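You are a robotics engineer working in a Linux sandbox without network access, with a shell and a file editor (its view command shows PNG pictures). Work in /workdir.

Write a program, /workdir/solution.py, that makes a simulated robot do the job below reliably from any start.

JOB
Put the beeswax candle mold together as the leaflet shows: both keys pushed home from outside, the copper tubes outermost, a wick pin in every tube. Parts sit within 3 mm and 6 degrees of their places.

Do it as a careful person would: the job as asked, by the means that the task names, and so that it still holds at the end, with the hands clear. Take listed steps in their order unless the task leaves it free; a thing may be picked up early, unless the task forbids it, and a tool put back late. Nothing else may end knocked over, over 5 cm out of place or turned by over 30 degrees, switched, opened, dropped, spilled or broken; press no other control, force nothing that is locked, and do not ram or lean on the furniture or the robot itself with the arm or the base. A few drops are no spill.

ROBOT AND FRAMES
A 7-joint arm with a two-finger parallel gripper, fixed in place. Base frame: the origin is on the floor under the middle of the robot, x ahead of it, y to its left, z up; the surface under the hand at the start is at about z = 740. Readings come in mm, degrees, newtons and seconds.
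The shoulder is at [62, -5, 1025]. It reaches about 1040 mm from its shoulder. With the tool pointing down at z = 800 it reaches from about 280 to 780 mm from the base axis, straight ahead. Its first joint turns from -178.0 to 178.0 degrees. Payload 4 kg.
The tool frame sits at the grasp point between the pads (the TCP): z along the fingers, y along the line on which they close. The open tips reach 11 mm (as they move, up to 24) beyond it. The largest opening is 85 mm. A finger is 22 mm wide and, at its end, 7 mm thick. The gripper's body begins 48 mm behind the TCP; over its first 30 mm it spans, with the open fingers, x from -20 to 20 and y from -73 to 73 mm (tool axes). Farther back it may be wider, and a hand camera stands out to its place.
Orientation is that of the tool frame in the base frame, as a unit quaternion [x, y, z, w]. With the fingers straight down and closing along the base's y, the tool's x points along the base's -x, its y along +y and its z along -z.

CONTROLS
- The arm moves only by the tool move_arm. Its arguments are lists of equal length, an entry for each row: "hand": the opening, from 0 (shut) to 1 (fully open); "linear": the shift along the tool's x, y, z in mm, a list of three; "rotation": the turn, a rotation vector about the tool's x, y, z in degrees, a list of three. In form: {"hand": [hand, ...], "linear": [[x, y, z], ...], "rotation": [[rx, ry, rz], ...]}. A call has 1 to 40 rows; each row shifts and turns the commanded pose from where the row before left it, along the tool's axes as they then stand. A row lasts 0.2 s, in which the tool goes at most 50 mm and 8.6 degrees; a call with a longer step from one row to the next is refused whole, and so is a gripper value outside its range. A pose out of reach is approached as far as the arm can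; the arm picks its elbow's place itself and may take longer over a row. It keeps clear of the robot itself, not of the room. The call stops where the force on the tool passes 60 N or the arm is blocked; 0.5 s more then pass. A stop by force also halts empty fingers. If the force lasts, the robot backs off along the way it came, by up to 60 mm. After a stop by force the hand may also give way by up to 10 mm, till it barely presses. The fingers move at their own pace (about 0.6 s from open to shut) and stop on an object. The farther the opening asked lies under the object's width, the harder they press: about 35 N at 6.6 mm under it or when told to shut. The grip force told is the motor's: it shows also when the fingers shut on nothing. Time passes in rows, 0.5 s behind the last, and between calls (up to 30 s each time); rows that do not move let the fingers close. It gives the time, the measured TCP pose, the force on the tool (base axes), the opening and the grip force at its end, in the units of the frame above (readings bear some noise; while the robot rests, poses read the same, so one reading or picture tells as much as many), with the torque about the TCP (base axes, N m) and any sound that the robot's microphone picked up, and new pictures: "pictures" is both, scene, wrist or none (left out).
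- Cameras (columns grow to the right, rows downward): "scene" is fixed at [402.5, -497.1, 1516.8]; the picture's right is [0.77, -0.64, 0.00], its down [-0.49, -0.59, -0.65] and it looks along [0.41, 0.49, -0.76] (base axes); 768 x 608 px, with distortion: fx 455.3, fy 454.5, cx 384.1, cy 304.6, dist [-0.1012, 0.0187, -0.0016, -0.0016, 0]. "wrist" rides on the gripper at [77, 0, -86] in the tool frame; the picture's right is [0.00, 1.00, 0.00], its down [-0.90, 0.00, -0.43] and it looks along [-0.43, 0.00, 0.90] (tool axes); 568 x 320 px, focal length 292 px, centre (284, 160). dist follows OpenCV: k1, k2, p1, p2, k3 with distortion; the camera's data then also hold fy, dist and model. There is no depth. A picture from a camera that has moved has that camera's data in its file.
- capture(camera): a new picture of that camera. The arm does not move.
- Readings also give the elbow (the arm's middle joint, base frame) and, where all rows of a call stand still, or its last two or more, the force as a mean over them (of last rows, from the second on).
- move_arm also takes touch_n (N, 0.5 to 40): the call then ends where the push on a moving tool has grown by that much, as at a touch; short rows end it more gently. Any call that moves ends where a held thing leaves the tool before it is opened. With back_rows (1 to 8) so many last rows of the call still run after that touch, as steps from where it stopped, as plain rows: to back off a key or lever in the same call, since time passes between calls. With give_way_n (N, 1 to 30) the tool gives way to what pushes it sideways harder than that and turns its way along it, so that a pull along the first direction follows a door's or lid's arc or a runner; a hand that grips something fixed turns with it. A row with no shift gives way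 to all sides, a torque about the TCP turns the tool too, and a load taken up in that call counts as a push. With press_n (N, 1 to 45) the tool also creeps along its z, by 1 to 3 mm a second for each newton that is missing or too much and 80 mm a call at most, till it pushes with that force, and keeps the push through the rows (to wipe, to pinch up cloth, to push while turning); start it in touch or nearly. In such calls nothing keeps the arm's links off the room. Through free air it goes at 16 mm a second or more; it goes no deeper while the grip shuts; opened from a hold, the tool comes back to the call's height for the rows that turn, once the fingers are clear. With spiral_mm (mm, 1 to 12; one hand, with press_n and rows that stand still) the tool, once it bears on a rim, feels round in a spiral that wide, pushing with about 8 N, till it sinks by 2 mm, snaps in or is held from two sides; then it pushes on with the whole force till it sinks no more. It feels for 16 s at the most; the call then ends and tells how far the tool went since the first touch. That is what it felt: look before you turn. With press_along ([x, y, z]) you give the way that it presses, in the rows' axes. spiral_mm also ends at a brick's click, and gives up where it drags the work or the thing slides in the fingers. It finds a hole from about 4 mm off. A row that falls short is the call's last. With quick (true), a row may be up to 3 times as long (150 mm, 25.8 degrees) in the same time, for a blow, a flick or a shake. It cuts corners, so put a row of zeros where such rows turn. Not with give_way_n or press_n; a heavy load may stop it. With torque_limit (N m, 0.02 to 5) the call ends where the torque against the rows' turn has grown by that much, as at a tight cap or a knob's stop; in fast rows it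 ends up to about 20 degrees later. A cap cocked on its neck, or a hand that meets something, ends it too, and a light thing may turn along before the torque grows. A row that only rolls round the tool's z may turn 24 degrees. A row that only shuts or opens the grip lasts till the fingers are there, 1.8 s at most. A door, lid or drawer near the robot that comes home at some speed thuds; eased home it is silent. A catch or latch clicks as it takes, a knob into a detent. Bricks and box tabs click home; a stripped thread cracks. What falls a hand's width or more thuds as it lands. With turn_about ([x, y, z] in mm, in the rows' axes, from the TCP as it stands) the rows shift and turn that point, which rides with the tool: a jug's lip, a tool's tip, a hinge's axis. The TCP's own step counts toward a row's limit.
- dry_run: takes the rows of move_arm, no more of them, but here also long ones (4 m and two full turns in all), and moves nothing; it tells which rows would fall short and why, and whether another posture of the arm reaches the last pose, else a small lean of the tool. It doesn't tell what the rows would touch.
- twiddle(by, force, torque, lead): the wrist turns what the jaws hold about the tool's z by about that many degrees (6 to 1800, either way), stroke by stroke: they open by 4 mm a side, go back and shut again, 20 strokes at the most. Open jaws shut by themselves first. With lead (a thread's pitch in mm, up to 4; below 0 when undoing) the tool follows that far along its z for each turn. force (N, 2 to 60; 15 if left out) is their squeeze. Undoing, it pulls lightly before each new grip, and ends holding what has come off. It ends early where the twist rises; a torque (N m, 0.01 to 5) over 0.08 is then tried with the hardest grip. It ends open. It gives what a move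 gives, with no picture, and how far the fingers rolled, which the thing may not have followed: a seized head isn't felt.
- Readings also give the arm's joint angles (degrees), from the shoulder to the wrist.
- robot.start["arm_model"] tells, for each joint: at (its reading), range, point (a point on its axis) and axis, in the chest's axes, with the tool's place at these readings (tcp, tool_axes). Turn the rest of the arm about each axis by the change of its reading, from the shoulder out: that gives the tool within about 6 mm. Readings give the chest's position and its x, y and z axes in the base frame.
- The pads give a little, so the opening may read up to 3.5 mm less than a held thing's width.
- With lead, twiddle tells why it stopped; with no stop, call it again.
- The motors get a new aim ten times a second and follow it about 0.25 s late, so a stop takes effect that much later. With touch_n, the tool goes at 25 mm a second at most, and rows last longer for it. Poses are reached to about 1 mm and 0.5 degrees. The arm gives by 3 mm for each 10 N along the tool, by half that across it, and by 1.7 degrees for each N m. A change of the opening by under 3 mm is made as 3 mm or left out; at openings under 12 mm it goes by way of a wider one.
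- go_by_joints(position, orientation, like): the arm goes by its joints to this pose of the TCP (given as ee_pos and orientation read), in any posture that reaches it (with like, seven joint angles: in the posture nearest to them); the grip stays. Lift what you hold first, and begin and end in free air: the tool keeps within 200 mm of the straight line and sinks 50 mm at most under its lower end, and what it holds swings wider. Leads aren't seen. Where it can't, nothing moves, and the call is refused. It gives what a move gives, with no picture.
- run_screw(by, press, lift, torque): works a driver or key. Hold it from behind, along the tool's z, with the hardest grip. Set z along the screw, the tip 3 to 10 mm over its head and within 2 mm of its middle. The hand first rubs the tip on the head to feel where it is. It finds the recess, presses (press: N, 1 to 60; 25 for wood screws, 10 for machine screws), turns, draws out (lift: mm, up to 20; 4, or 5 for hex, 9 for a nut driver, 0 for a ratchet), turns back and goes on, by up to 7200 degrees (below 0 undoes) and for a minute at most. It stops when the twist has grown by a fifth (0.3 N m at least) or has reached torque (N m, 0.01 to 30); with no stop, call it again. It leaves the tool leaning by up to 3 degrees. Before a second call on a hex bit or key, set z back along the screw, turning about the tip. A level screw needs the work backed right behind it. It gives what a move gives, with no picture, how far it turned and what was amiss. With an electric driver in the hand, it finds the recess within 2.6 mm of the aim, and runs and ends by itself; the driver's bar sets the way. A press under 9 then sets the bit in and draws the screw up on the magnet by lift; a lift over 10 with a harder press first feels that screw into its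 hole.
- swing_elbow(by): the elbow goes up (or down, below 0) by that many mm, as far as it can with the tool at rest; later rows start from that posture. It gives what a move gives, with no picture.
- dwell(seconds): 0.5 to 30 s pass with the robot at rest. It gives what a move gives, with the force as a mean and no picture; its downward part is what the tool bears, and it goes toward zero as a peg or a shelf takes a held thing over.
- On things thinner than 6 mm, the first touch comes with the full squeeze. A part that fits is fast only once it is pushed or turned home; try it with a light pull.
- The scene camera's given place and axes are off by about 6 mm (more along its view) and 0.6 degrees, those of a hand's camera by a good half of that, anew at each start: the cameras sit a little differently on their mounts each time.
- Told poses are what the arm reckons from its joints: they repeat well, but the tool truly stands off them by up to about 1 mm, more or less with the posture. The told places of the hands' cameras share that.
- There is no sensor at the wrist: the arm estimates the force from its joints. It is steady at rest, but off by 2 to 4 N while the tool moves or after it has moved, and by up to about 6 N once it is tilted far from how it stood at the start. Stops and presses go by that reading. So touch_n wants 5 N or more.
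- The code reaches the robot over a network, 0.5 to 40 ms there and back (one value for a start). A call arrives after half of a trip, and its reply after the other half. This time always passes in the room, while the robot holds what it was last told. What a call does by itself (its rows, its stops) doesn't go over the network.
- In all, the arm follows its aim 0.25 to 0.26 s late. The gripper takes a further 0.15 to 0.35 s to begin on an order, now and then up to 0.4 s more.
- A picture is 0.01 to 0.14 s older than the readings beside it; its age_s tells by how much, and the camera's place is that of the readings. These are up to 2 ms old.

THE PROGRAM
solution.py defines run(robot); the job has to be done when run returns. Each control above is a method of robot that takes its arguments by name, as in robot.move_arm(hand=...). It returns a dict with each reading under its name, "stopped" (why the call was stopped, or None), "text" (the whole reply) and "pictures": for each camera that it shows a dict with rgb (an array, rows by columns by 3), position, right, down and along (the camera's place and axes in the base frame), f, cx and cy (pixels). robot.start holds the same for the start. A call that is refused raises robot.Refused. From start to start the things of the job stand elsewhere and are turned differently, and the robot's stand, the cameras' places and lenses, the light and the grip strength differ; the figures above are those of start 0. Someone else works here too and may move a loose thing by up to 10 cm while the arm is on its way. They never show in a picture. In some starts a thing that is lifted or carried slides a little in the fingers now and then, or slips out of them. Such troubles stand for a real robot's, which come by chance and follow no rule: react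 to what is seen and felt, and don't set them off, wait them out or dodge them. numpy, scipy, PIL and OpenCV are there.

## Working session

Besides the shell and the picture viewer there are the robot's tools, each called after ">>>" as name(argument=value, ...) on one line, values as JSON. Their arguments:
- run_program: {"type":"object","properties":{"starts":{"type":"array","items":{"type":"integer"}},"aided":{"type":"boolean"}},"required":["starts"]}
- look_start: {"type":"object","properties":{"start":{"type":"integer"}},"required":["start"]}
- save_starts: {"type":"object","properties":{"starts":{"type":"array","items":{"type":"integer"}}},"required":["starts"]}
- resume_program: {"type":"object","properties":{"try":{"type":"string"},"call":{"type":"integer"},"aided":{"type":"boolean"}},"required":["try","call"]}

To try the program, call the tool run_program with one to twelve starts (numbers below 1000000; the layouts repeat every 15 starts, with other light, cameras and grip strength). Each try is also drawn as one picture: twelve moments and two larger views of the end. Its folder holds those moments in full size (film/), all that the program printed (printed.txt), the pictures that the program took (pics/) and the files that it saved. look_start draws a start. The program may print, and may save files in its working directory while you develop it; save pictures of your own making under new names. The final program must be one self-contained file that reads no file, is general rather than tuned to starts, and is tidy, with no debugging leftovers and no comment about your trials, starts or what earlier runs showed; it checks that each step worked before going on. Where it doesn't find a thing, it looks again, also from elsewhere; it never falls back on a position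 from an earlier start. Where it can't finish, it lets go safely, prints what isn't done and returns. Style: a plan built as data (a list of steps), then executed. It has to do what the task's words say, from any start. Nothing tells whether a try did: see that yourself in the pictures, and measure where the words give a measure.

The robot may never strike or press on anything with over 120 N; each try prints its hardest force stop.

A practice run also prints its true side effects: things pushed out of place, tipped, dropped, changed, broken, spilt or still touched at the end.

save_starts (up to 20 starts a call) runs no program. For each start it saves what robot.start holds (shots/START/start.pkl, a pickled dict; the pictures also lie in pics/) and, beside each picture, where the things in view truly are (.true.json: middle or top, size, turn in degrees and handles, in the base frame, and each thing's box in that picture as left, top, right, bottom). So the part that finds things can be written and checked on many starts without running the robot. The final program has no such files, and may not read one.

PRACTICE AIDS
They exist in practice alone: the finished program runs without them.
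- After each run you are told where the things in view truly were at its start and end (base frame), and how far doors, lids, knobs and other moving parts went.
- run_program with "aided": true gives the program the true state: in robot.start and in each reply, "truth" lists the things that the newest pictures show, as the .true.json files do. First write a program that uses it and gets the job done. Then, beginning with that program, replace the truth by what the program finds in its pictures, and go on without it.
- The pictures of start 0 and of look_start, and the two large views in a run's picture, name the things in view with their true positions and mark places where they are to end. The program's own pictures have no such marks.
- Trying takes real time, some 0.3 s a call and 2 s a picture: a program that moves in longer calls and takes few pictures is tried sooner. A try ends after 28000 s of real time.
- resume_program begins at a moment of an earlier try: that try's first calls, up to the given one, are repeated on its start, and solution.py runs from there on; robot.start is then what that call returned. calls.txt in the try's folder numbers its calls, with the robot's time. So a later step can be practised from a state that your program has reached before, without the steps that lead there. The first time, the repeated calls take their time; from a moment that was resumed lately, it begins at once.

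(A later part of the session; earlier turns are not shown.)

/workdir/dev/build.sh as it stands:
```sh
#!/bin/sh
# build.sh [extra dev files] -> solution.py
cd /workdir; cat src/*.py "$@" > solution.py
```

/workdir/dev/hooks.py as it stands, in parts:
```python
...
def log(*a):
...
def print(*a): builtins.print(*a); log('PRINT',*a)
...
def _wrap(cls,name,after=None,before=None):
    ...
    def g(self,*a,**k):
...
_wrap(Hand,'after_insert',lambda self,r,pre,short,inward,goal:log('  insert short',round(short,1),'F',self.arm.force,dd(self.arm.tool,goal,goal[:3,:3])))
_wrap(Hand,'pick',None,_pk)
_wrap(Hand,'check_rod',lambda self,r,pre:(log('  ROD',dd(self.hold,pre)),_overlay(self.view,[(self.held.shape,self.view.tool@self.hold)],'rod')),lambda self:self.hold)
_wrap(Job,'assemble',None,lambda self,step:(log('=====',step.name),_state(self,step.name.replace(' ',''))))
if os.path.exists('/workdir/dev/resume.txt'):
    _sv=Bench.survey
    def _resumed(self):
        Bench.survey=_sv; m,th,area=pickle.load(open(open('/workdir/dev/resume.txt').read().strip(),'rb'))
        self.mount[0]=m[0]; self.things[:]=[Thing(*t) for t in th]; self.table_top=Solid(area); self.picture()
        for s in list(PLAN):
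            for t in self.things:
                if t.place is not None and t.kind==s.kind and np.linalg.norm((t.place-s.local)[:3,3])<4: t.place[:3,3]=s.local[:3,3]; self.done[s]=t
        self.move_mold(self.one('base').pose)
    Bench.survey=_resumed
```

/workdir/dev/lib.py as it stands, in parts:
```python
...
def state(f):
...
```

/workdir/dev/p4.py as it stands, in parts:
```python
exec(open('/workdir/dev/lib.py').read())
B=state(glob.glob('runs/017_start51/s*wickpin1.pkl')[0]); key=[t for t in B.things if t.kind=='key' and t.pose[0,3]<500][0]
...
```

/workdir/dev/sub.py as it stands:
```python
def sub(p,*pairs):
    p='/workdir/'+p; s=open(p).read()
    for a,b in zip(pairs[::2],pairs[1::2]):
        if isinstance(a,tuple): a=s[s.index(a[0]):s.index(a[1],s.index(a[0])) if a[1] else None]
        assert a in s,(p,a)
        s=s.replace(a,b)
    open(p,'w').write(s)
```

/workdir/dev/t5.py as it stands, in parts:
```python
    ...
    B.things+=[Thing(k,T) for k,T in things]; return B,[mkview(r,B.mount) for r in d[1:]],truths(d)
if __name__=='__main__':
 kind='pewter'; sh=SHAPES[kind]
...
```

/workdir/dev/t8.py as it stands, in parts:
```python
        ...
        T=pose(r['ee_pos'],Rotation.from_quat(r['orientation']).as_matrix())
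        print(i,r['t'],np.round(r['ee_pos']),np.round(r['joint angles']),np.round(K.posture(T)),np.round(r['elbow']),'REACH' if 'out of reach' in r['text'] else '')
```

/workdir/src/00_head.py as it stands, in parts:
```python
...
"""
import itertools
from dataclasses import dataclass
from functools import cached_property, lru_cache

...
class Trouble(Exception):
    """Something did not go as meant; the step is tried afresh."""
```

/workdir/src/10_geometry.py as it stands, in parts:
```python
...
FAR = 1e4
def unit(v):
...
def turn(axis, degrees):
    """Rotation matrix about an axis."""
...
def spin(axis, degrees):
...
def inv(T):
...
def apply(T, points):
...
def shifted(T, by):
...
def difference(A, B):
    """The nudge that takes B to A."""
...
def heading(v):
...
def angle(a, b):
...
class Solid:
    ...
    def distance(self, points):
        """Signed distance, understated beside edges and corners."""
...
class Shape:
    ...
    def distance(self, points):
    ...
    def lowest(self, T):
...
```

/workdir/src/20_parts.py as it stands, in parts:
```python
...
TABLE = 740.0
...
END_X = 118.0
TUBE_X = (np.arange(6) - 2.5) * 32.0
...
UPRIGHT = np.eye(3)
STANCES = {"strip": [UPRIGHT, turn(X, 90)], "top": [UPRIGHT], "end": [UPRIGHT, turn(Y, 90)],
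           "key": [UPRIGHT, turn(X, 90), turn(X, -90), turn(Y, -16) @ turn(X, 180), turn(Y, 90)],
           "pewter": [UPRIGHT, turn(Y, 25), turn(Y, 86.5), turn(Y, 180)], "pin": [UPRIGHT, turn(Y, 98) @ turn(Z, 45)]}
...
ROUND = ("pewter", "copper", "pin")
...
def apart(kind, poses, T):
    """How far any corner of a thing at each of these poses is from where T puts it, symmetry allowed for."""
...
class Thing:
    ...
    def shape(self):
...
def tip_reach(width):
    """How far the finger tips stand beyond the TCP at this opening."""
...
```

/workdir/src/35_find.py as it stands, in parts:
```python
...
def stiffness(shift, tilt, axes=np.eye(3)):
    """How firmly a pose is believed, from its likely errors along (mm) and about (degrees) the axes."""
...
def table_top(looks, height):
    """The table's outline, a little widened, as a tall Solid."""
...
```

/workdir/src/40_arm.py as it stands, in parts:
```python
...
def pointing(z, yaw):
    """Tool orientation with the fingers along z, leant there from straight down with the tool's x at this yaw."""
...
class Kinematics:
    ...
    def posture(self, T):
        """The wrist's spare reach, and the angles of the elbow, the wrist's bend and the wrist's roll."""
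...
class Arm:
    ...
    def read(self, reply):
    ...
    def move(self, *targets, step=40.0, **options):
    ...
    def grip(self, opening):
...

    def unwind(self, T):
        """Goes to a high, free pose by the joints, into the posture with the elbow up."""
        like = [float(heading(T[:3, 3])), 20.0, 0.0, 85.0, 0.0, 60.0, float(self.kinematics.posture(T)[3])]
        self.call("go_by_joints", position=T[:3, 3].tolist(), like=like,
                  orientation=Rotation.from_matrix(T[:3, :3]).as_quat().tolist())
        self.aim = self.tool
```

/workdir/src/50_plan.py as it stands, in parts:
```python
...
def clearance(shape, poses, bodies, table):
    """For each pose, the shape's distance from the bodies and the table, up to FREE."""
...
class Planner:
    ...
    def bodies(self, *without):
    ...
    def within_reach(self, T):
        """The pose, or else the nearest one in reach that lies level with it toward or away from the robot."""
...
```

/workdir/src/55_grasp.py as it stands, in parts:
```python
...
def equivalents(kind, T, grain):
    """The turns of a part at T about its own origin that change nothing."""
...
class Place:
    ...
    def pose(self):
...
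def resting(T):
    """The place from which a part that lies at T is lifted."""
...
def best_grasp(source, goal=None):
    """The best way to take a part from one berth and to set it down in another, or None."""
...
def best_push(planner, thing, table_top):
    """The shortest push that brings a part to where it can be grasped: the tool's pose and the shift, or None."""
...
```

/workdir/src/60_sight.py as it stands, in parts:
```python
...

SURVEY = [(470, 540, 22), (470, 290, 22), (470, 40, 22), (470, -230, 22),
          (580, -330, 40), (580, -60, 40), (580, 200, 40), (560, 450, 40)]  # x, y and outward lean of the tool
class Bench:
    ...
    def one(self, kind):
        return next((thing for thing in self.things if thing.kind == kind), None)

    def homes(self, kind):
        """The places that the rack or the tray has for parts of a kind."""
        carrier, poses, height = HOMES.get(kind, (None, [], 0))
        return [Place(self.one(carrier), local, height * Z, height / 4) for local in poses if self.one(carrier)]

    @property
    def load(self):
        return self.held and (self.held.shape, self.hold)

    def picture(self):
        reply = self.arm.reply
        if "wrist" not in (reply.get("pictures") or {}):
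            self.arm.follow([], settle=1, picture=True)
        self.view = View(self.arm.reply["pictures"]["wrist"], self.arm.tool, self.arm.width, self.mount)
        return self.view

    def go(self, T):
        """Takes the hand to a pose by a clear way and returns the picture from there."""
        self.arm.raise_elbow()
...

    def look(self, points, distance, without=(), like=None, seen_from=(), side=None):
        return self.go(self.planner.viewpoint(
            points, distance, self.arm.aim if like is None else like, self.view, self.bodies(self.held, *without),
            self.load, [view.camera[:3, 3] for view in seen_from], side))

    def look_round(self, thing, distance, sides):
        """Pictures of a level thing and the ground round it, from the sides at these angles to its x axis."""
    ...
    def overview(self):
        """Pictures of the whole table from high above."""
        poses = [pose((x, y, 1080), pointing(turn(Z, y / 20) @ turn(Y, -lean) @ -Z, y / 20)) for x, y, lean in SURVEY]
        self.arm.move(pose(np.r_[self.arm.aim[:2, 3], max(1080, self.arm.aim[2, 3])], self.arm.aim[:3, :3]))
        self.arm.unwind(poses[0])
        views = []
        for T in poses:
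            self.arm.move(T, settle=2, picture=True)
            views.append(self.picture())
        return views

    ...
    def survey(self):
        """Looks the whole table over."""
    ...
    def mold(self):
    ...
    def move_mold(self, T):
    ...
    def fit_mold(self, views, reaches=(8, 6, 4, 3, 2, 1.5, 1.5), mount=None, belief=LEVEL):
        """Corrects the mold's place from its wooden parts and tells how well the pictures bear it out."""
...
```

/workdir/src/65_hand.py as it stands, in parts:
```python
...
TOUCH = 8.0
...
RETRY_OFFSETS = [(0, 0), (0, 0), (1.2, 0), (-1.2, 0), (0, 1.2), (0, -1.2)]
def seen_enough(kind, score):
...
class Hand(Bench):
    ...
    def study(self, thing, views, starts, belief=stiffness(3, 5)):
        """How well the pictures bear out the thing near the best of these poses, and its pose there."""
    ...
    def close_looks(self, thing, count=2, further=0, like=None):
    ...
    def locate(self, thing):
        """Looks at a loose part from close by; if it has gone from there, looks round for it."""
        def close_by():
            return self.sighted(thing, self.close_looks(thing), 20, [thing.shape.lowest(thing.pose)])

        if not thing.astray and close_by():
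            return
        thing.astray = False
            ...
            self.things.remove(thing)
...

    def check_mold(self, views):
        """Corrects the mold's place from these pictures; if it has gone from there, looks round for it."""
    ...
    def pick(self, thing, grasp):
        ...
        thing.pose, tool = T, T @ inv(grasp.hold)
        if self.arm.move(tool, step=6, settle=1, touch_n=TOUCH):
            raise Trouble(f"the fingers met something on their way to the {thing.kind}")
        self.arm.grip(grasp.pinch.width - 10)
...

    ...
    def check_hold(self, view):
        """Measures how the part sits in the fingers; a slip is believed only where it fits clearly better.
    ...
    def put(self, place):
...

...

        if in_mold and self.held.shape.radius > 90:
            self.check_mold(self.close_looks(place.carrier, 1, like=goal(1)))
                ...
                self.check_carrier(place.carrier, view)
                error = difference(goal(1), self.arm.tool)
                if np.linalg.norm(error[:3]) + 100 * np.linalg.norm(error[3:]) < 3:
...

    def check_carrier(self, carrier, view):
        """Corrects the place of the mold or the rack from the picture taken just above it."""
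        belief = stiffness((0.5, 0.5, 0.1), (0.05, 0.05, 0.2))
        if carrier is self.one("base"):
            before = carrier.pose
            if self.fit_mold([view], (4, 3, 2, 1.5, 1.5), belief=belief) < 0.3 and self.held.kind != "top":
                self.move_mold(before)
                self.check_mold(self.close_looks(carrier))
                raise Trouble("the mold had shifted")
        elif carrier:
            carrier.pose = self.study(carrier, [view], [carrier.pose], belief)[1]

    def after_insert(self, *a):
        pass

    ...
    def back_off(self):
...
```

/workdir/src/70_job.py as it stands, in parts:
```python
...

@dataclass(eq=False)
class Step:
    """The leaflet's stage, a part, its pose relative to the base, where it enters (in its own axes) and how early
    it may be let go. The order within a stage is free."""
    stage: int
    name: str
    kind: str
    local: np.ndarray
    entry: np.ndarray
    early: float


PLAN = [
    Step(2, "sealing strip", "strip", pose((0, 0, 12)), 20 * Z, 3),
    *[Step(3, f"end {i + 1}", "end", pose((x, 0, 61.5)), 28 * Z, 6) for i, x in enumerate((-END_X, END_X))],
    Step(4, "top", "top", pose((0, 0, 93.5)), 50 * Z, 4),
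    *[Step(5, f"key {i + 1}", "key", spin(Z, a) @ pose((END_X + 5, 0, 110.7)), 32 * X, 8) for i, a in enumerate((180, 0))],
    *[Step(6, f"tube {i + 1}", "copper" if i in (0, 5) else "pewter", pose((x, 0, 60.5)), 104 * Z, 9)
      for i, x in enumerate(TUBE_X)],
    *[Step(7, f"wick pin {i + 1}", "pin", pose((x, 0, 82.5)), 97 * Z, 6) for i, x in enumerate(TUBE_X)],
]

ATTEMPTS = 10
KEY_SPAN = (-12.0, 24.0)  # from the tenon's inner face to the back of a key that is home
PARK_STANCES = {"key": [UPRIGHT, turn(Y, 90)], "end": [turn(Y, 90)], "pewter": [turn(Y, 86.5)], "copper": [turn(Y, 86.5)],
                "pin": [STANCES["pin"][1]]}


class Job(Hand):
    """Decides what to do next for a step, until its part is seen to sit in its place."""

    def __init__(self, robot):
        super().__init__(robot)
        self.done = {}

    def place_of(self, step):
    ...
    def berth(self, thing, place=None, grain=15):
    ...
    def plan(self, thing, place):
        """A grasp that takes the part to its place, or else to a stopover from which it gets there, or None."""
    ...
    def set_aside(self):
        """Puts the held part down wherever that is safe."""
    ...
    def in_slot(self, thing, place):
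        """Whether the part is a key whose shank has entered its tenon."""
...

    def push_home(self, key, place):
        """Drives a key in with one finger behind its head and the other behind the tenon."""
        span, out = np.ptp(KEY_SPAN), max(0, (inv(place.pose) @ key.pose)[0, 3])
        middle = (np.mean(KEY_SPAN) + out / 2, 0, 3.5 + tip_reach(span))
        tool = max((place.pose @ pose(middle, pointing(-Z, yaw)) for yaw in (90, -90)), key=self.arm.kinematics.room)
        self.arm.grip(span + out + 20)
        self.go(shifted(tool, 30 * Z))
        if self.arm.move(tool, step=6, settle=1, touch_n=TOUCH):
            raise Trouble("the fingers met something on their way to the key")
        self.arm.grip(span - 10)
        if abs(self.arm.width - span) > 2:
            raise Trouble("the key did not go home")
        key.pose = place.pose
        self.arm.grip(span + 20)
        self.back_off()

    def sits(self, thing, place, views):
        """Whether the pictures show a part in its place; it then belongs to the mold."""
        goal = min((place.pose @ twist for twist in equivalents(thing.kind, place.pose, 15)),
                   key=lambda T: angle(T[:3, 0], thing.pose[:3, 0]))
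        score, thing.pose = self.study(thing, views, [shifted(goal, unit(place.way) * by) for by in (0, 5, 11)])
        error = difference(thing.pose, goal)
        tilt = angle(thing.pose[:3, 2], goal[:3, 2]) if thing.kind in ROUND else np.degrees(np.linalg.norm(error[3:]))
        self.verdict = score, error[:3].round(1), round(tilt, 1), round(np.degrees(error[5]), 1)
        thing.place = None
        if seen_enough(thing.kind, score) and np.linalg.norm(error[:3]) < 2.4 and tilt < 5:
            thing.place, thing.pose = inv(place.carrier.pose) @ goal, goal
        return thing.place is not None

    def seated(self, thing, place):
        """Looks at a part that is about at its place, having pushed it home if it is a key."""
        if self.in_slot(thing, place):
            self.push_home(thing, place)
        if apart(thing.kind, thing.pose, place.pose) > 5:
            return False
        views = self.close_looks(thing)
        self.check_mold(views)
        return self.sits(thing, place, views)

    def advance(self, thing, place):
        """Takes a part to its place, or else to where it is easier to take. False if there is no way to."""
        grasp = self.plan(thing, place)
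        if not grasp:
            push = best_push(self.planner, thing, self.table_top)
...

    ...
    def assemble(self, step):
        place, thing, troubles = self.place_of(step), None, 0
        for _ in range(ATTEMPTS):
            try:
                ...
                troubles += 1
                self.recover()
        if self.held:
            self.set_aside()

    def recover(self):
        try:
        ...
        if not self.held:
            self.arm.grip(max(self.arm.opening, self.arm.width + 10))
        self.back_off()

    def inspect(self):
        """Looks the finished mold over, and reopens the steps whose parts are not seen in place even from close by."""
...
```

```bash
cd /workdir; python - <<'E'
import pickle
d=pickle.load(open('shots/0/start.pkl','rb')); print([k for k in d]); print(d['joint angles'])
exec(open('dev/sub.py').read())
sub('src/40_arm.py',
'''    def unwind(self, T):''','''    @property
    def wound(self):
        """Whether the first joint has swung far round from the hand's side, toward its stop."""
        return abs(self.reply["joint angles"][0] - heading(self.tool[:3, 3])) > 80

    def unwind(self, T):''')
sub('src/60_sight.py',
'''        self.arm.move(pose(np.r_[self.arm.aim[:2, 3], max(1080, self.arm.aim[2, 3])], self.arm.aim[:3, :3]))
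        self.arm.unwind(poses[0])
''','''        self.rise()
        self.arm.unwind(poses[0])
''',
'''        poses = [pose((x, y, 1080), ''','''        poses = [pose((x, y, HIGH), ''',
'''SURVEY = [''','''HIGH = 1080.0
SURVEY = [''',
'''    def look(self, points''','''    def rise(self):
        """Lifts the hand high above everything on the table."""
        self.arm.move(self.planner.within_reach(shifted(self.arm.aim, max(0, HIGH - self.arm.aim[2, 3]) * Z)))

    def straighten(self):
        """Brings an arm that has wound itself up back into its usual posture."""
        if self.arm.wound:
            self.rise()
            self.arm.unwind(pose((*500 * unit(self.arm.aim[:2, 3]), HIGH), pointing(-Z, heading(self.arm.aim[:3, 3]))))

    def look(self, points''')
sub('src/65_hand.py',
'''        if not thing.astray and close_by():''','''        self.straighten()
        if not thing.astray and close_by():''',
('''        if in_mold and self.held.shape.radius > 90:''','''                error = difference(goal(1)'''),
'''        fresh = in_mold and self.held.shape.radius > 90
        if fresh:
            self.check_mold(self.close_looks(place.carrier, 1, like=goal(1)))
        view = self.go(goal(1))
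        for offset in RETRY_OFFSETS:
            for _ in range(3):
                self.check_hold(view)
                if not self.check_carrier(place.carrier, view) and not fresh:
                    self.check_mold(self.close_looks(place.carrier))
                    fresh = True
''',
('''    def check_carrier(''','''    def after_insert'''),
'''    def check_carrier(self, carrier, view):
        """Corrects the place of the mold or the rack from the picture taken just above it.
        False if the picture shows too little of the mold for that."""
        belief = stiffness((0.5, 0.5, 0.1), (0.05, 0.05, 0.2))
        if carrier is self.one("base"):
            before = carrier.pose
            if self.fit_mold([view], (4, 3, 2, 1.5, 1.5), belief=belief) < 0.3:
                self.move_mold(before)
                return False
        elif carrier:
            carrier.pose = self.study(carrier, [view], [carrier.pose], belief)[1]
        return True

''')
sub('src/70_job.py',
('''@dataclass(eq=False)
class Step:''','''KEY_SPAN'''),
'''@dataclass(eq=False)
class Step:
    """A stage of the leaflet, within which the order is free, and the method of Job that does the step. For a part
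    also its kind, its pose relative to the base, where it enters (in its own axes) and how early it may be let go."""
    stage: int
    name: str
    action: str
    kind: str = None
    local: np.ndarray = None
    entry: np.ndarray = None
    early: float = 0.0


PLAN = [
    Step(1, "survey of the table", "explore"),
    Step(2, "sealing strip", "assemble", "strip", pose((0, 0, 12)), 20 * Z, 3),
    *[Step(3, f"end {i + 1}", "assemble", "end", pose((x, 0, 61.5)), 28 * Z, 6) for i, x in enumerate((-END_X, END_X))],
    Step(4, "top", "assemble", "top", pose((0, 0, 93.5)), 50 * Z, 4),
    *[Step(5, f"key {i + 1}", "assemble", "key", spin(Z, a) @ pose((END_X + 5, 0, 110.7)), 32 * X, 8)
      for i, a in enumerate((180, 0))],
    Step(5, "check of the keys", "inspect"),
    *[Step(6, f"tube {i + 1}", "assemble", "copper" if i in (0, 5) else "pewter", pose((x, 0, 60.5)), 104 * Z, 9)
      for i, x in enumerate(TUBE_X)],
    *[Step(7, f"wick pin {i + 1}", "assemble", "pin", pose((x, 0, 82.5)), 97 * Z, 6) for i, x in enumerate(TUBE_X)],
    Step(7, "last check", "inspect"),
]

ROUNDS = 4
ATTEMPTS = 10
''',
'''        self.done = {}
''','''        self.done, self.misses = {}, Counter()
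''',
('''    def push_home(''','''        if self.arm.move(tool, step=6, settle=1, touch_n=TOUCH):
            raise Trouble("the fingers met something on their way to the key")'''),
'''    def push_home(self, key, place):
        """Drives a key in with one finger behind its head and the other behind the tenon."""
        span = np.ptp(KEY_SPAN)
        astride = max((place.pose @ pose((np.mean(KEY_SPAN), 0, 3.5 + tip_reach(span)), pointing(-Z, yaw)) for yaw in (90, -90)),
                      key=self.arm.kinematics.room)
        self.arm.grip(span + 20)
        view = self.go(shifted(astride, 30 * Z))
        score, T = self.study(key, [view], [place.pose @ pose(out * X) for out in range(0, 24, 4)], stiffness((3, 3, 0.3), 2))
        if not seen_enough(key.kind, 1.3 * score):
            raise Trouble("the key is not to be seen in its slot")
        out = max(0, (inv(place.pose) @ T)[0, 3])
        tool = shifted(astride, out / 2 * unit(place.way))
        self.arm.opening = span + out + 17
        self.arm.move(shifted(tool, 30 * Z), settle=2)
''',
('''    def sits(''','''    def advance('''),
'''    def sits(self, thing, place, views):
        """Whether the pictures show a part in its place; it then belongs to the mold.
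        The first checks of a part ask for more than the job does."""
        goal = min((place.pose @ twist for twist in equivalents(thing.kind, place.pose, 15)),
                   key=lambda T: angle(T[:3, 0], thing.pose[:3, 0]))
        score, thing.pose = self.study(thing, views, [shifted(goal, unit(place.way) * by) for by in (0, 5, 11)])
        error = difference(thing.pose, goal)
        tilt = angle(thing.pose[:3, 2], goal[:3, 2]) if thing.kind in ROUND else np.degrees(np.linalg.norm(error[3:]))
        self.verdict = score, error[:3].round(1), round(tilt, 1), round(np.degrees(error[5]), 1)
        limit = 2.4 if self.misses[thing] < 3 else 3.0
        thing.place = None
        if seen_enough(thing.kind, score) and np.linalg.norm(error[:3] / (1, 1, 1.25)) < limit and tilt < 2 * limit:
            thing.place, thing.pose = inv(place.carrier.pose) @ goal, goal
        self.misses[thing] += thing.place is None
        return thing.place is not None

    def seated(self, thing, place):
        """Looks at a part that is about at its place, having pushed it home if it is a key."""
        if self.in_slot(thing, place):
            self.push_home(thing, place)
        if apart(thing.kind, thing.pose, place.pose) > 5:
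            return False
        views = self.close_looks(thing)
        self.check_mold(views)
        return self.sits(thing, place, views)

''',
'''            self.arm.grip(max(self.arm.opening, self.arm.width + 10))
        self.back_off()
''','''            self.arm.grip(max(self.arm.opening, self.arm.width + 10))
        self.back_off()
        self.straighten()
''')
s=open('src/70_job.py').read()
s=s[:s.index('    def inspect(self):')]+'''    def explore(self, step):
        self.survey()
        self.done[step] = None

    def inspect(self, check):
        """Looks the mold over, and reopens the steps whose parts are not seen in place even from close by."""
        earlier = PLAN[:PLAN.index(check)]
        if self.left(earlier):
            return
        views = self.look_round(self.one("top"), 260, (0, 90, 180, 270))
        self.check_mold(views)
        for step in earlier:
            if step.kind in ("key", *ROUND):
                thing, place = self.done[step], self.place_of(step)
                if not (self.sits(thing, place, views) or self.sits(thing, place, self.close_looks(thing))):
                    print(f"{step.name}: not in its place any more")
                    del self.done[step]
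        if not self.left(earlier):
            self.done[check] = None

    def left(self, steps):
        return [step for step in steps if step not in self.done]

    def execute(self, plan):
        """Works through the stages, going over the open steps a few times; stops at a stage that stays unfinished."""
        for stage in sorted({step.stage for step in plan}):
            due = [step for step in plan if step.stage <= stage]
            for step in ROUNDS * due:
                try:
                    if step not in self.done:
                        getattr(self, step.action)(step)
                except Trouble as trouble:
                    print(f"{step.name}: {trouble}")
            if self.left(due):
                return

    def withdraw(self):
        """Lets go of whatever is held and lifts the hand clear."""
        try:
            if self.held:
                self.set_aside()
            self.rise()
        except Trouble as trouble:
            print(trouble)


def run(robot):
    job = Job(robot)
    job.execute(PLAN)
    job.withdraw()
    left = [step.name for step in job.left(PLAN)]
    print("Not done: " + ", ".join(left) if left else "The mold is assembled.")
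'''
open('src/70_job.py','w').write(s)
sub('src/00_head.py','import itertools\n','import itertools\nfrom collections import Counter\n')
sub('dev/hooks.py',"_wrap(Hand,'pick',None,_pk)\n","_wrap(Hand,'pick',None,_pk)\n_wrap(Bench,'straighten',None,lambda self:self.arm.wound and log('WOUND',self.arm.reply['joint angles']))\n_wrap(Job,'inspect',None,lambda self,step:log('=====',step.name))\n",
"        self.move_mold(self.one('base').pose)\n","        self.move_mold(self.one('base').pose)\n        if any(s.stage>5 for s in self.done): self.done[[s for s in PLAN if s.action=='inspect'][0]]=None\n")
E
sed -n '/def put(/,/def check_carrier/p' src/65_hand.py
```

```text
['stopped', 'text', 't', 'ee_pos', 'orientation', 'contact_force', 'moment', 'width', 'grasp_force', 'joint angles', 'elbow', 'chest position', 'chest axes', 'pictures', 'arm_model']
[22.9, 27.2, -16.2, 76.1, 7.5, 77.7, 141.0]
    def put(self, place):
        """Sets the held part in its place under a force guard, trying again a little aside if it meets a rim."""
        dock, in_mold = self.dock_at(place), place.carrier is self.one("base")

        def goal(share):
            short = unit(place.way) * dock.early
            return shifted(place.pose @ dock.twist @ inv(self.hold), short + share * (place.way - short))

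        fresh = in_mold and self.held.shape.radius > 90
        if fresh:
            self.check_mold(self.close_looks(place.carrier, 1, like=goal(1)))
        view = self.go(goal(1))
        for offset in RETRY_OFFSETS:
            for _ in range(3):
                self.check_hold(view)
                if not self.check_carrier(place.carrier, view) and not fresh:
                    self.check_mold(self.close_looks(place.carrier))
                    fresh = True
                error = difference(goal(1), self.arm.tool)
                if np.linalg.norm(error[:3]) + 100 * np.linalg.norm(error[3:]) < 3:
                    break
                dock = self.dock_at(place)
                if not dock:
                    raise Trouble(f"the {self.held.kind} has turned in the fingers")
                view = self.go(goal(1))
            inward = -unit(place.way)
            aside = place.pose[:3, :3] @ align(Z, place.entry) @ (*offset, 0)
            self.arm.move(shifted(goal(0.8), aside), shifted(goal(0), aside + inward), step=6, settle=1, touch_n=TOUCH)
            self.check_grip()
            short = (goal(0) - self.arm.tool)[:3, 3] @ inward
            self.after_insert(short, inward, goal(0))
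            if short + dock.early < place.early + 2.5:
                return self.release(dock.opening, place.pose @ dock.twist)
            self.arm.move(shifted(self.arm.aim, -inward * (np.linalg.norm(place.way) - dock.early - short)),
                          step=10, settle=2, picture=True)
            view = self.picture()
            if self.held.kind == "pin":
                self.check_rod()
                view = self.view
        raise Trouble(f"the {self.held.kind} does not go in")

    def check_carrier(self, carrier, view):
```

```bash
cd /workdir; python - <<'E'
exec(open('dev/sub.py').read())
sub('src/70_job.py','''        place, thing, troubles = self.place_of(step), None, 0
''','''        """Brings a part to its place. After a trouble it tries the place once more, and then a new grip."""
        place, thing, troubles = self.place_of(step), None, 0
        if self.held:
            self.set_aside()
''','''                self.recover()
        if self.held:
            self.set_aside()
''','''                self.recover()
''','''    def explore(self, step):
''','''    def explore(self, step):
''','''        if self.left(earlier):
            return
''','''        if self.left(earlier):
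            return
''')
E
cat > dev/mc.py <<'E'
# offline: can a part that has fallen anywhere be taken again?
exec(open('/workdir/dev/lib.py').read())
def case(f,name,rng):
    B=state(f); step=[s for s in PLAN if s.name.replace(' ','')==name][0]; place=B.place_of(step)
    th=[t for t in B.things if t.kind==step.kind and t.place is None][0]; p0=th.pose[:3,3].copy()
    st={'pin':[STANCES['pin'][1]],'end':[turn(Y,90)],'top':[UPRIGHT],'strip':STANCES['strip'],'key':STANCES['key']}.get(th.kind,[turn(Y,86.5)])
    for _ in range(500):
        p=p0+rng.uniform(0,1)*(place.pose[:3,3]-p0)+rng.normal(size=3)*45; R=turn(Z,rng.uniform(0,360))@st[rng.integers(len(st))]
        for fl in (0,8,24,43.6,58):
            T=pose((*p[:2],TABLE+fl+.3-th.shape.lowest(pose(R=R))),R)
            if clearance(th.shape,T,B.bodies(th),-FAR)[0]>0: break
        else: continue
        under=lambda q:fl==0 or any(s.distance(apply(inv(U),np.array([[*q[:2],TABLE+fl-1]])))[0]<0 for s,U in B.bodies(th))
        if under(T[:3,3]) and under(apply(T,(0,0,.5*th.shape.corners[:,2].max()))) and B.table_top.distance(T[:3,3])<-25: break
    th.pose=T; return B,th,place,fl
if __name__=='__main__':
  for seed in range(int(sys.argv[1]),int(sys.argv[2])):
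    rng=np.random.default_rng(seed); name=['wickpin3','tube3','key1','end2','wickpin5','tube5','key2','sealingstrip','top','tube2'][seed%10]
    fs=sorted(glob.glob(f'/workdir/runs/017*/s*_{name}.pkl')); f=fs[rng.integers(len(fs))]
    B,th,place,fl=case(f,name,rng); t0=time.time(); g=B.plan(th,place)
    r='direct' if g and g.place is place else ('via'+('' if best_grasp(B.berth(th,resting(g.place.pose)),B.berth(th,place)) else '?')) if g else 'push' if best_push(B.planner,th,B.table_top) else 'NONE'
    near=min(((clearance(th.shape,th.pose,[t.body],-FAR)[0],t.kind) for t in B.things if t is not th))
    print(seed,th.kind,r,'floor',fl,'near',near[1],round(near[0]),th.pose[:2,3].round(),round(time.time()-t0),flush=True)
E
sh dev/build.sh dev/hooks.py; export OMP_NUM_THREADS=1; timeout 100 python dev/mc.py 0 4; (nice -n 15 python dev/mc.py 4 300 > v/mc.txt 2>&1 &)
```

```text
0 pin push floor 58 near rack 0 [ 654. -109.] 3
1 pewter direct floor 0 near pewter 18 [708. -24.] 1
2 key direct floor 0 near base 25 [574. 322.] 0
3 end via floor 0 near tray 2 [652. 323.] 1
```

>>> run_program(starts=[60,61,62,63,64,65,68,70,71,72,74])

```text
start 60: the simulator could not run this start; take another

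start 61: the simulator could not run this start; take another

start 62: the simulator could not run this start; take another

start 63: the simulator could not run this start; take another

start 64: the simulator could not run this start; take another

start 65: the program ran to its end; ended at 3535 s after 946 calls; force stops 2, the hardest at 83 N; side effects: none; picture: runs/018_start65/film.png
truly, at the start (base frame, mm): mold base middle [465.0, 263.0, 752.0], turned 101.0 degrees; sealing strip middle [525.0, 527.0, 758.0], turned 0.0 degrees; mold end middle [480.0, 463.0, 816.0], turned -90.0 degrees; locking key middle [360.0, 478.0, 758.0], turned -39.0 degrees; mold end middle [580.0, 463.0, 816.0], turned -90.0 degrees; locking key middle [343.0, 385.0, 750.0], turned -54.0 degrees; mold top middle [485.0, 602.0, 764.0], turned 0.0 degrees; copper tube middle [380.0, -95.0, 802.0], turned -90.0 degrees; wick pin middle [526.0, -27.0, 803.0], turned -90.0 degrees; pewter tube middle [457.0, 60.0, 751.0], turned 50.0 degrees; wick pin middle [526.0, -97.0, 803.0], turned -90.0 degrees; pewter tube middle [679.0, -130.0, 751.0], turned -23.0 degrees; wick pin middle [526.0, -167.0, 803.0], turned -90.0 degrees; pewter tube middle [445.0, -95.0, 802.0], turned -90.0 degrees; wick pin middle [591.0, -27.0, 803.0], turned -90.0 degrees; pewter tube middle [357.0, -219.0, 751.0], turned 57.0 degrees
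truly, at the end (base frame, mm): mold base middle [463.0, 264.0, 752.0], turned 101.0 degrees; sealing strip middle [463.0, 263.0, 764.0], turned 101.0 degrees; mold end middle [440.0, 380.0, 814.0], turned -79.0 degrees; locking key middle [488.0, 137.0, 863.0], turned -76.0 degrees; mold end middle [485.0, 148.0, 814.0], turned 101.0 degrees; mold top middle [463.0, 264.0, 846.0], turned 101.0 degrees; copper tube middle [479.0, 185.0, 813.0], turned 5.0 degrees; wick pin middle [449.0, 342.0, 834.0], turned -5.0 degrees; pewter tube middle [466.0, 248.0, 813.0], turned 94.0 degrees; wick pin middle [455.0, 311.0, 834.0], turned -5.0 degrees; pewter tube middle [461.0, 279.0, 813.0], turned -135.0 degrees; wick pin middle [461.0, 279.0, 834.0], turned 5.0 degrees; wick pin middle [466.0, 248.0, 834.0], turned -57.0 degrees; pewter tube middle [473.0, 216.0, 813.0], turned 2.0 degrees; wick pin middle [576.0, -336.0, 755.0], turned 47.0 degrees; wick pin middle [473.0, 217.0, 834.0], turned 10.0 degrees
 its way: stopped in row 12: the force on the tool passed its limit at 83 N (the readings are from after the stop); the commanded pose is now the measured one
wick pin 5: the arm stopped on its way: stopped in row 14: the force on the tool passed its limit at 76 N (the readings are from after the stop); the commanded pose is now the measured one
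wick pin 5: the fingers did not close on the pin
wick pin 5: the fingers did not close on the pin
wick pin 5: the arm stopped on its way: fell short
wick pin 6: the fingers did not close on the pin
wick pin 6: the fingers did not close on the pin
wick pin 6: the fingers did not close on the pin
wick pin 6: the fingers did not close on the pin
wick pin 6: the arm stopped on its way: fell short
wick pin 6: the fingers did not close on the pin
wick pin 6: the fingers did not close on the pin
wick pin 6: the fingers did not close on the pin
wick pin 6: the fingers did not close on the pin
wick pin 6: the fingers did not close on the pin
wick pin 6: the fingers did not close on the pin
wick pin 6: the fingers did not close on the pin
wick pin 6: the fingers did not close on the pin
wick pin 6: the fingers did not close on the pin
wick pin 6: the arm stopped on its way: fell short
wick pin 6: the arm stopped on its way: fell short
wick pin 6: the fingers did not close on the pin
wick pin 6: the fingers did not close on the pin
wick pin 6: the fingers did not close on the pin
wick pin 6: the fingers did not close on the pin
wick pin 6: the fingers did not close on the pin
wick pin 6: the fingers did not close on the pin
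wick pin 6: the fingers did not close on the pin
wick pin 6: the fingers did not close on the pin
wick pin 6: the arm stopped on its way: fell short
wick pin 6: the fingers did not close on the pin
wick pin 6: the fingers did not close on the pin
wick pin 6: the fingers did not close on the pin
wick pin 6: the fingers did not close on the pin
wick pin 6: the fingers did not close on the pin
wick pin 6: the fingers did not close on the pin
wick pin 6: the fingers did not close on the pin
wick pin 6: the fingers did not close on the pin
wick pin 6: the fingers did not close on the pin
wick pin 6: the arm stopped on its way: fell short
wick pin 6: the fingers did not close on the pin
wick pin 6: the fingers did not close on the pin
wick pin 6: the fingers did not close on the pin
wick pin 6: the fingers did not close on the pin
wick pin 6: the fingers did not close on the pin
Not done: wick pin 6, last check

start 68: the program ran to its end; ended at 1270 s after 390 calls; force stops 0; side effects: none; picture: runs/018_start68/film.png
truly, at the start (base frame, mm): mold base middle [486.0, 152.0, 752.0], turned 78.0 degrees; sealing strip middle [575.0, 427.0, 758.0], turned 0.0 degrees; mold end middle [530.0, 363.0, 816.0], turned -90.0 degrees; locking key middle [421.0, 425.0, 758.0], turned 0.0 degrees; mold end middle [630.0, 363.0, 816.0], turned -90.0 degrees; locking key middle [464.0, 330.0, 758.0], turned 0.0 degrees; mold top middle [535.0, 502.0, 764.0], turned 0.0 degrees; copper tube middle [430.0, -195.0, 802.0], turned -90.0 degrees; wick pin middle [575.0, -127.0, 803.0], turned -90.0 degrees; pewter tube middle [455.0, -48.0, 751.0], turned -112.0 degrees; wick pin middle [576.0, -197.0, 803.0], turned -90.0 degrees; pewter tube middle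 [430.0, -265.0, 802.0], turned -90.0 degrees; wick pin middle [575.0, -267.0, 803.0], turned -90.0 degrees; pewter tube middle [495.0, -195.0, 802.0], turned -90.0 degrees; wick pin middle [640.0, -127.0, 803.0], turned -90.0 degrees; pewter tube middle [722.0, -262.0, 751.0], turned 164.0 degrees
truly, at the end (base frame, mm): mold base middle [486.0, 152.0, 752.0], turned 78.0 degrees; sealing strip middle [487.0, 153.0, 764.0], turned 78.0 degrees; mold end middle [511.0, 268.0, 814.0], turned -102.0 degrees; locking key middle [461.0, 32.0, 863.0], turned -102.0 degrees; mold end middle [462.0, 37.0, 814.0], turned -102.0 degrees; locking key middle [512.0, 273.0, 863.0], turned 78.0 degrees; mold top middle [487.0, 153.0, 846.0], turned 78.0 degrees; copper tube middle [503.0, 232.0, 813.0], turned -22.0 degrees; wick pin middle [502.0, 232.0, 834.0], turned -11.0 degrees; pewter tube middle [484.0, 138.0, 813.0], turned -149.0 degrees; wick pin middle [496.0, 201.0, 834.0], turned -12.0 degrees; pewter tube middle [496.0, 200.0, 813.0], turned 0.0 degrees; wick pin middle [490.0, 170.0, 834.0], turned -12.0 degrees; pewter tube middle [490.0, 169.0, 813.0], turned -12.0 degrees; wick pin middle [483.0, 138.0, 834.0], turned -13.0 degrees; pewter tube middle [476.0, 107.0, 813.0], turned -169.0 degrees
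key 1: the key slipped out of the fingers
tube 5: the pewter slipped out of the fingers
The mold is assembled.

start 70: the program ran to its end; ended at 1221 s after 304 calls; force stops 0; side effects: none; picture: runs/018_start70/film.png
truly, at the start (base frame, mm): mold base middle [560.0, -3.0, 752.0], turned 132.0 degrees; sealing strip middle [575.0, 327.0, 758.0], turned 0.0 degrees; mold end middle [530.0, 263.0, 816.0], turned -90.0 degrees; locking key middle [390.0, 310.0, 758.0], turned -46.0 degrees; mold end middle [630.0, 263.0, 816.0], turned -90.0 degrees; locking key middle [559.0, 187.0, 750.0], turned -110.0 degrees; mold top middle [548.0, 419.0, 764.0], turned 178.0 degrees; copper tube middle [431.0, -285.0, 802.0], turned -89.0 degrees; wick pin middle [577.0, -215.0, 803.0], turned -89.0 degrees; pewter tube middle [429.0, -429.0, 751.0], turned 47.0 degrees; wick pin middle [577.0, -285.0, 803.0], turned -89.0 degrees; pewter tube middle [432.0, -355.0, 802.0], turned -89.0 degrees; wick pin middle [578.0, -355.0, 803.0], turned -89.0 degrees; pewter tube middle [699.0, -342.0, 751.0], turned 1.0 degrees; wick pin middle [641.0, -214.0, 803.0], turned -89.0 degrees; pewter tube middle [497.0, -355.0, 802.0], turned -89.0 degrees
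truly, at the end (base frame, mm): mold base middle [560.0, -3.0, 752.0], turned 132.0 degrees; sealing strip middle [560.0, -3.0, 764.0], turned -49.0 degrees; mold end middle [482.0, 86.0, 814.0], turned -48.0 degrees; locking key middle [478.0, 91.0, 863.0], turned 131.0 degrees; mold end middle [638.0, -91.0, 814.0], turned -48.0 degrees; locking key middle [642.0, -95.0, 863.0], turned -48.0 degrees; mold top middle [561.0, -3.0, 846.0], turned 132.0 degrees; copper tube middle [508.0, 56.0, 813.0], turned -61.0 degrees; wick pin middle [577.0, -215.0, 803.0], turned -89.0 degrees; pewter tube middle [570.0, -15.0, 813.0], turned 167.0 degrees; wick pin middle [577.0, -285.0, 803.0], turned -89.0 degrees; pewter tube middle [528.0, 33.0, 813.0], turned -68.0 degrees; wick pin middle [578.0, -355.0, 803.0], turned -89.0 degrees; pewter tube middle [699.0, -342.0, 751.0], turned 1.0 degrees; wick pin middle [641.0, -214.0, 803.0], turned -89.0 degrees; pewter tube middle [550.0, 8.0, 813.0], turned -67.0 degrees
sealing strip: the strip has moved
end 1: the end slipped out of the fingers
tube 4: move_arm was refused: row 8 steps farther than a row can; nothing moved
tube 4: move_arm was refused: row 8 steps farther than a row can; nothing moved
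tube 4: move_arm was refused: row 8 steps farther than a row can; nothing moved
tube 4: move_arm was refused: row 8 steps farther than a row can; nothing moved
tube 4: the pewter is not where it was
tube 4: the pewter cannot be grasped where it is
tube 5: the pewter cannot be grasped where it is
tube 6: the copper slipped out of the fingers
tube 4: the pewter cannot be grasped where it is
tube 5: the pewter cannot be grasped where it is
tube 4: the pewter cannot be grasped where it is
tube 5: the pewter cannot be grasped where it is
tube 4: the pewter cannot be grasped where it is
tube 5: the pewter cannot be grasped where it is
Not done: tube 4, tube 5, wick pin 1, wick pin 2, wick pin 3, wick pin 4, wick pin 5, wick pin 6, last check

start 71: the simulator could not run this start; take another

start 72: the simulator could not run this start; take another

start 74: the simulator could not run this start; take another
```

```bash
pkill -f mc.py; cd /workdir; ls; ls runs | tail -20; wc -l src/*.py; cat v/mc.txt | awk '{print $1,$2,$3,$4,$5,$6,$7,$8,$9,$10,$11,$12}' | tail -5; grep -c . v/mc.txt; grep NONE v/mc.txt
```

```text
dev
pics
runs
shots
solution.py
src
start0
v
013_start39
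014_start39
015_start39
016_start47
016_start59
017_start51
017_start52
017_start54
017_start58
018_start60
018_start61
018_start62
018_start63
018_start64
018_start65
018_start68
018_start70
018_start71
018_start72
018_start74
   22 src/00_head.py
  197 src/10_geometry.py
  150 src/20_parts.py
  171 src/30_view.py
  234 src/35_find.py
  130 src/40_arm.py
  112 src/50_plan.py
  199 src/55_grasp.py
  139 src/60_sight.py
  213 src/65_hand.py
  277 src/70_job.py
 1844 total
295 pewter direct floor 43.6 near rack 0 [ 519. -225.] 1
296 key push floor 0 near base 25 [549. 177.] 9 
297 strip NONE floor 24 near base 0 [546. 122.] 3 
298 top direct floor 8 near tray 1 [448. 533.] 1 
299 pewter direct floor 0 near base 25 [ 579. -388.] 2
296
7 strip NONE floor 24 near base 0 [594. 157.] 3
12 key NONE floor 24 near base 0 [515. 108.] 4
37 strip NONE floor 0 near key 5 [497. 207.] 2
47 strip NONE floor 24 near base 0 [467.  64.] 2
76 key NONE floor 0 near base 10 [769. 109.] 3
77 strip NONE floor 24 near base 0 [599.  56.] 2
82 key NONE floor 8 near tray 1 [514. 374.] 8
87 strip NONE floor 24 near base 0 [647.  96.] 2
96 key NONE floor 0 near base 6 [549. 231.] 3
97 strip NONE floor 24 near base 0 [530.  69.] 2
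102 key NONE floor 0 near rack 19 [545.  47.] 6
112 key NONE floor 0 near base 5 [384.  37.] 1
117 strip NONE floor 24 near base 0 [491. 120.] 2
137 strip NONE floor 24 near base 0 [585. 232.] 2
147 strip NONE floor 24 near base 0 [555. 124.] 2
157 strip NONE floor 0 near base 15 [540. 168.] 2
167 strip NONE floor 0 near tray 23 [651. 316.] 2
172 key NONE floor 24 near strip 0 [493. 199.] 5
174 pin NONE floor 24 near base 0 [569. 266.] 6
180 pin NONE floor 0 near base 10 [524.  17.] 4
197 strip NONE floor 24 near base 0 [637. 177.] 5
198 top NONE floor 0 near pan 8 [518. 727.] 4
202 key NONE floor 0 near base 7 [371.  60.] 1
204 pin NONE floor 0 near base 7 [764.  45.] 4
214 pin NONE floor 0 near base 1 [544.  15.] 4
217 strip NONE floor 24 near base 0 [683.  96.] 3
227 strip NONE floor 24 near base 0 [545. 296.] 2
236 key NONE floor 24 near base 0 [666. 117.] 6
247 strip NONE floor 24 near base 0 [525. 225.] 3
256 key NONE floor 0 near leaflet 3 [691. 297.] 8
257 strip NONE floor 24 near base 0 [624. 164.] 2
276 key NONE floor 0 near base 3 [708. 148.] 4
286 key NONE floor 0 near base 19 [625. 373.] 4
287 strip NONE floor 0 near tray 2 [607. 318.] 1
297 strip NONE floor 24 near base 0 [546. 122.] 3
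```

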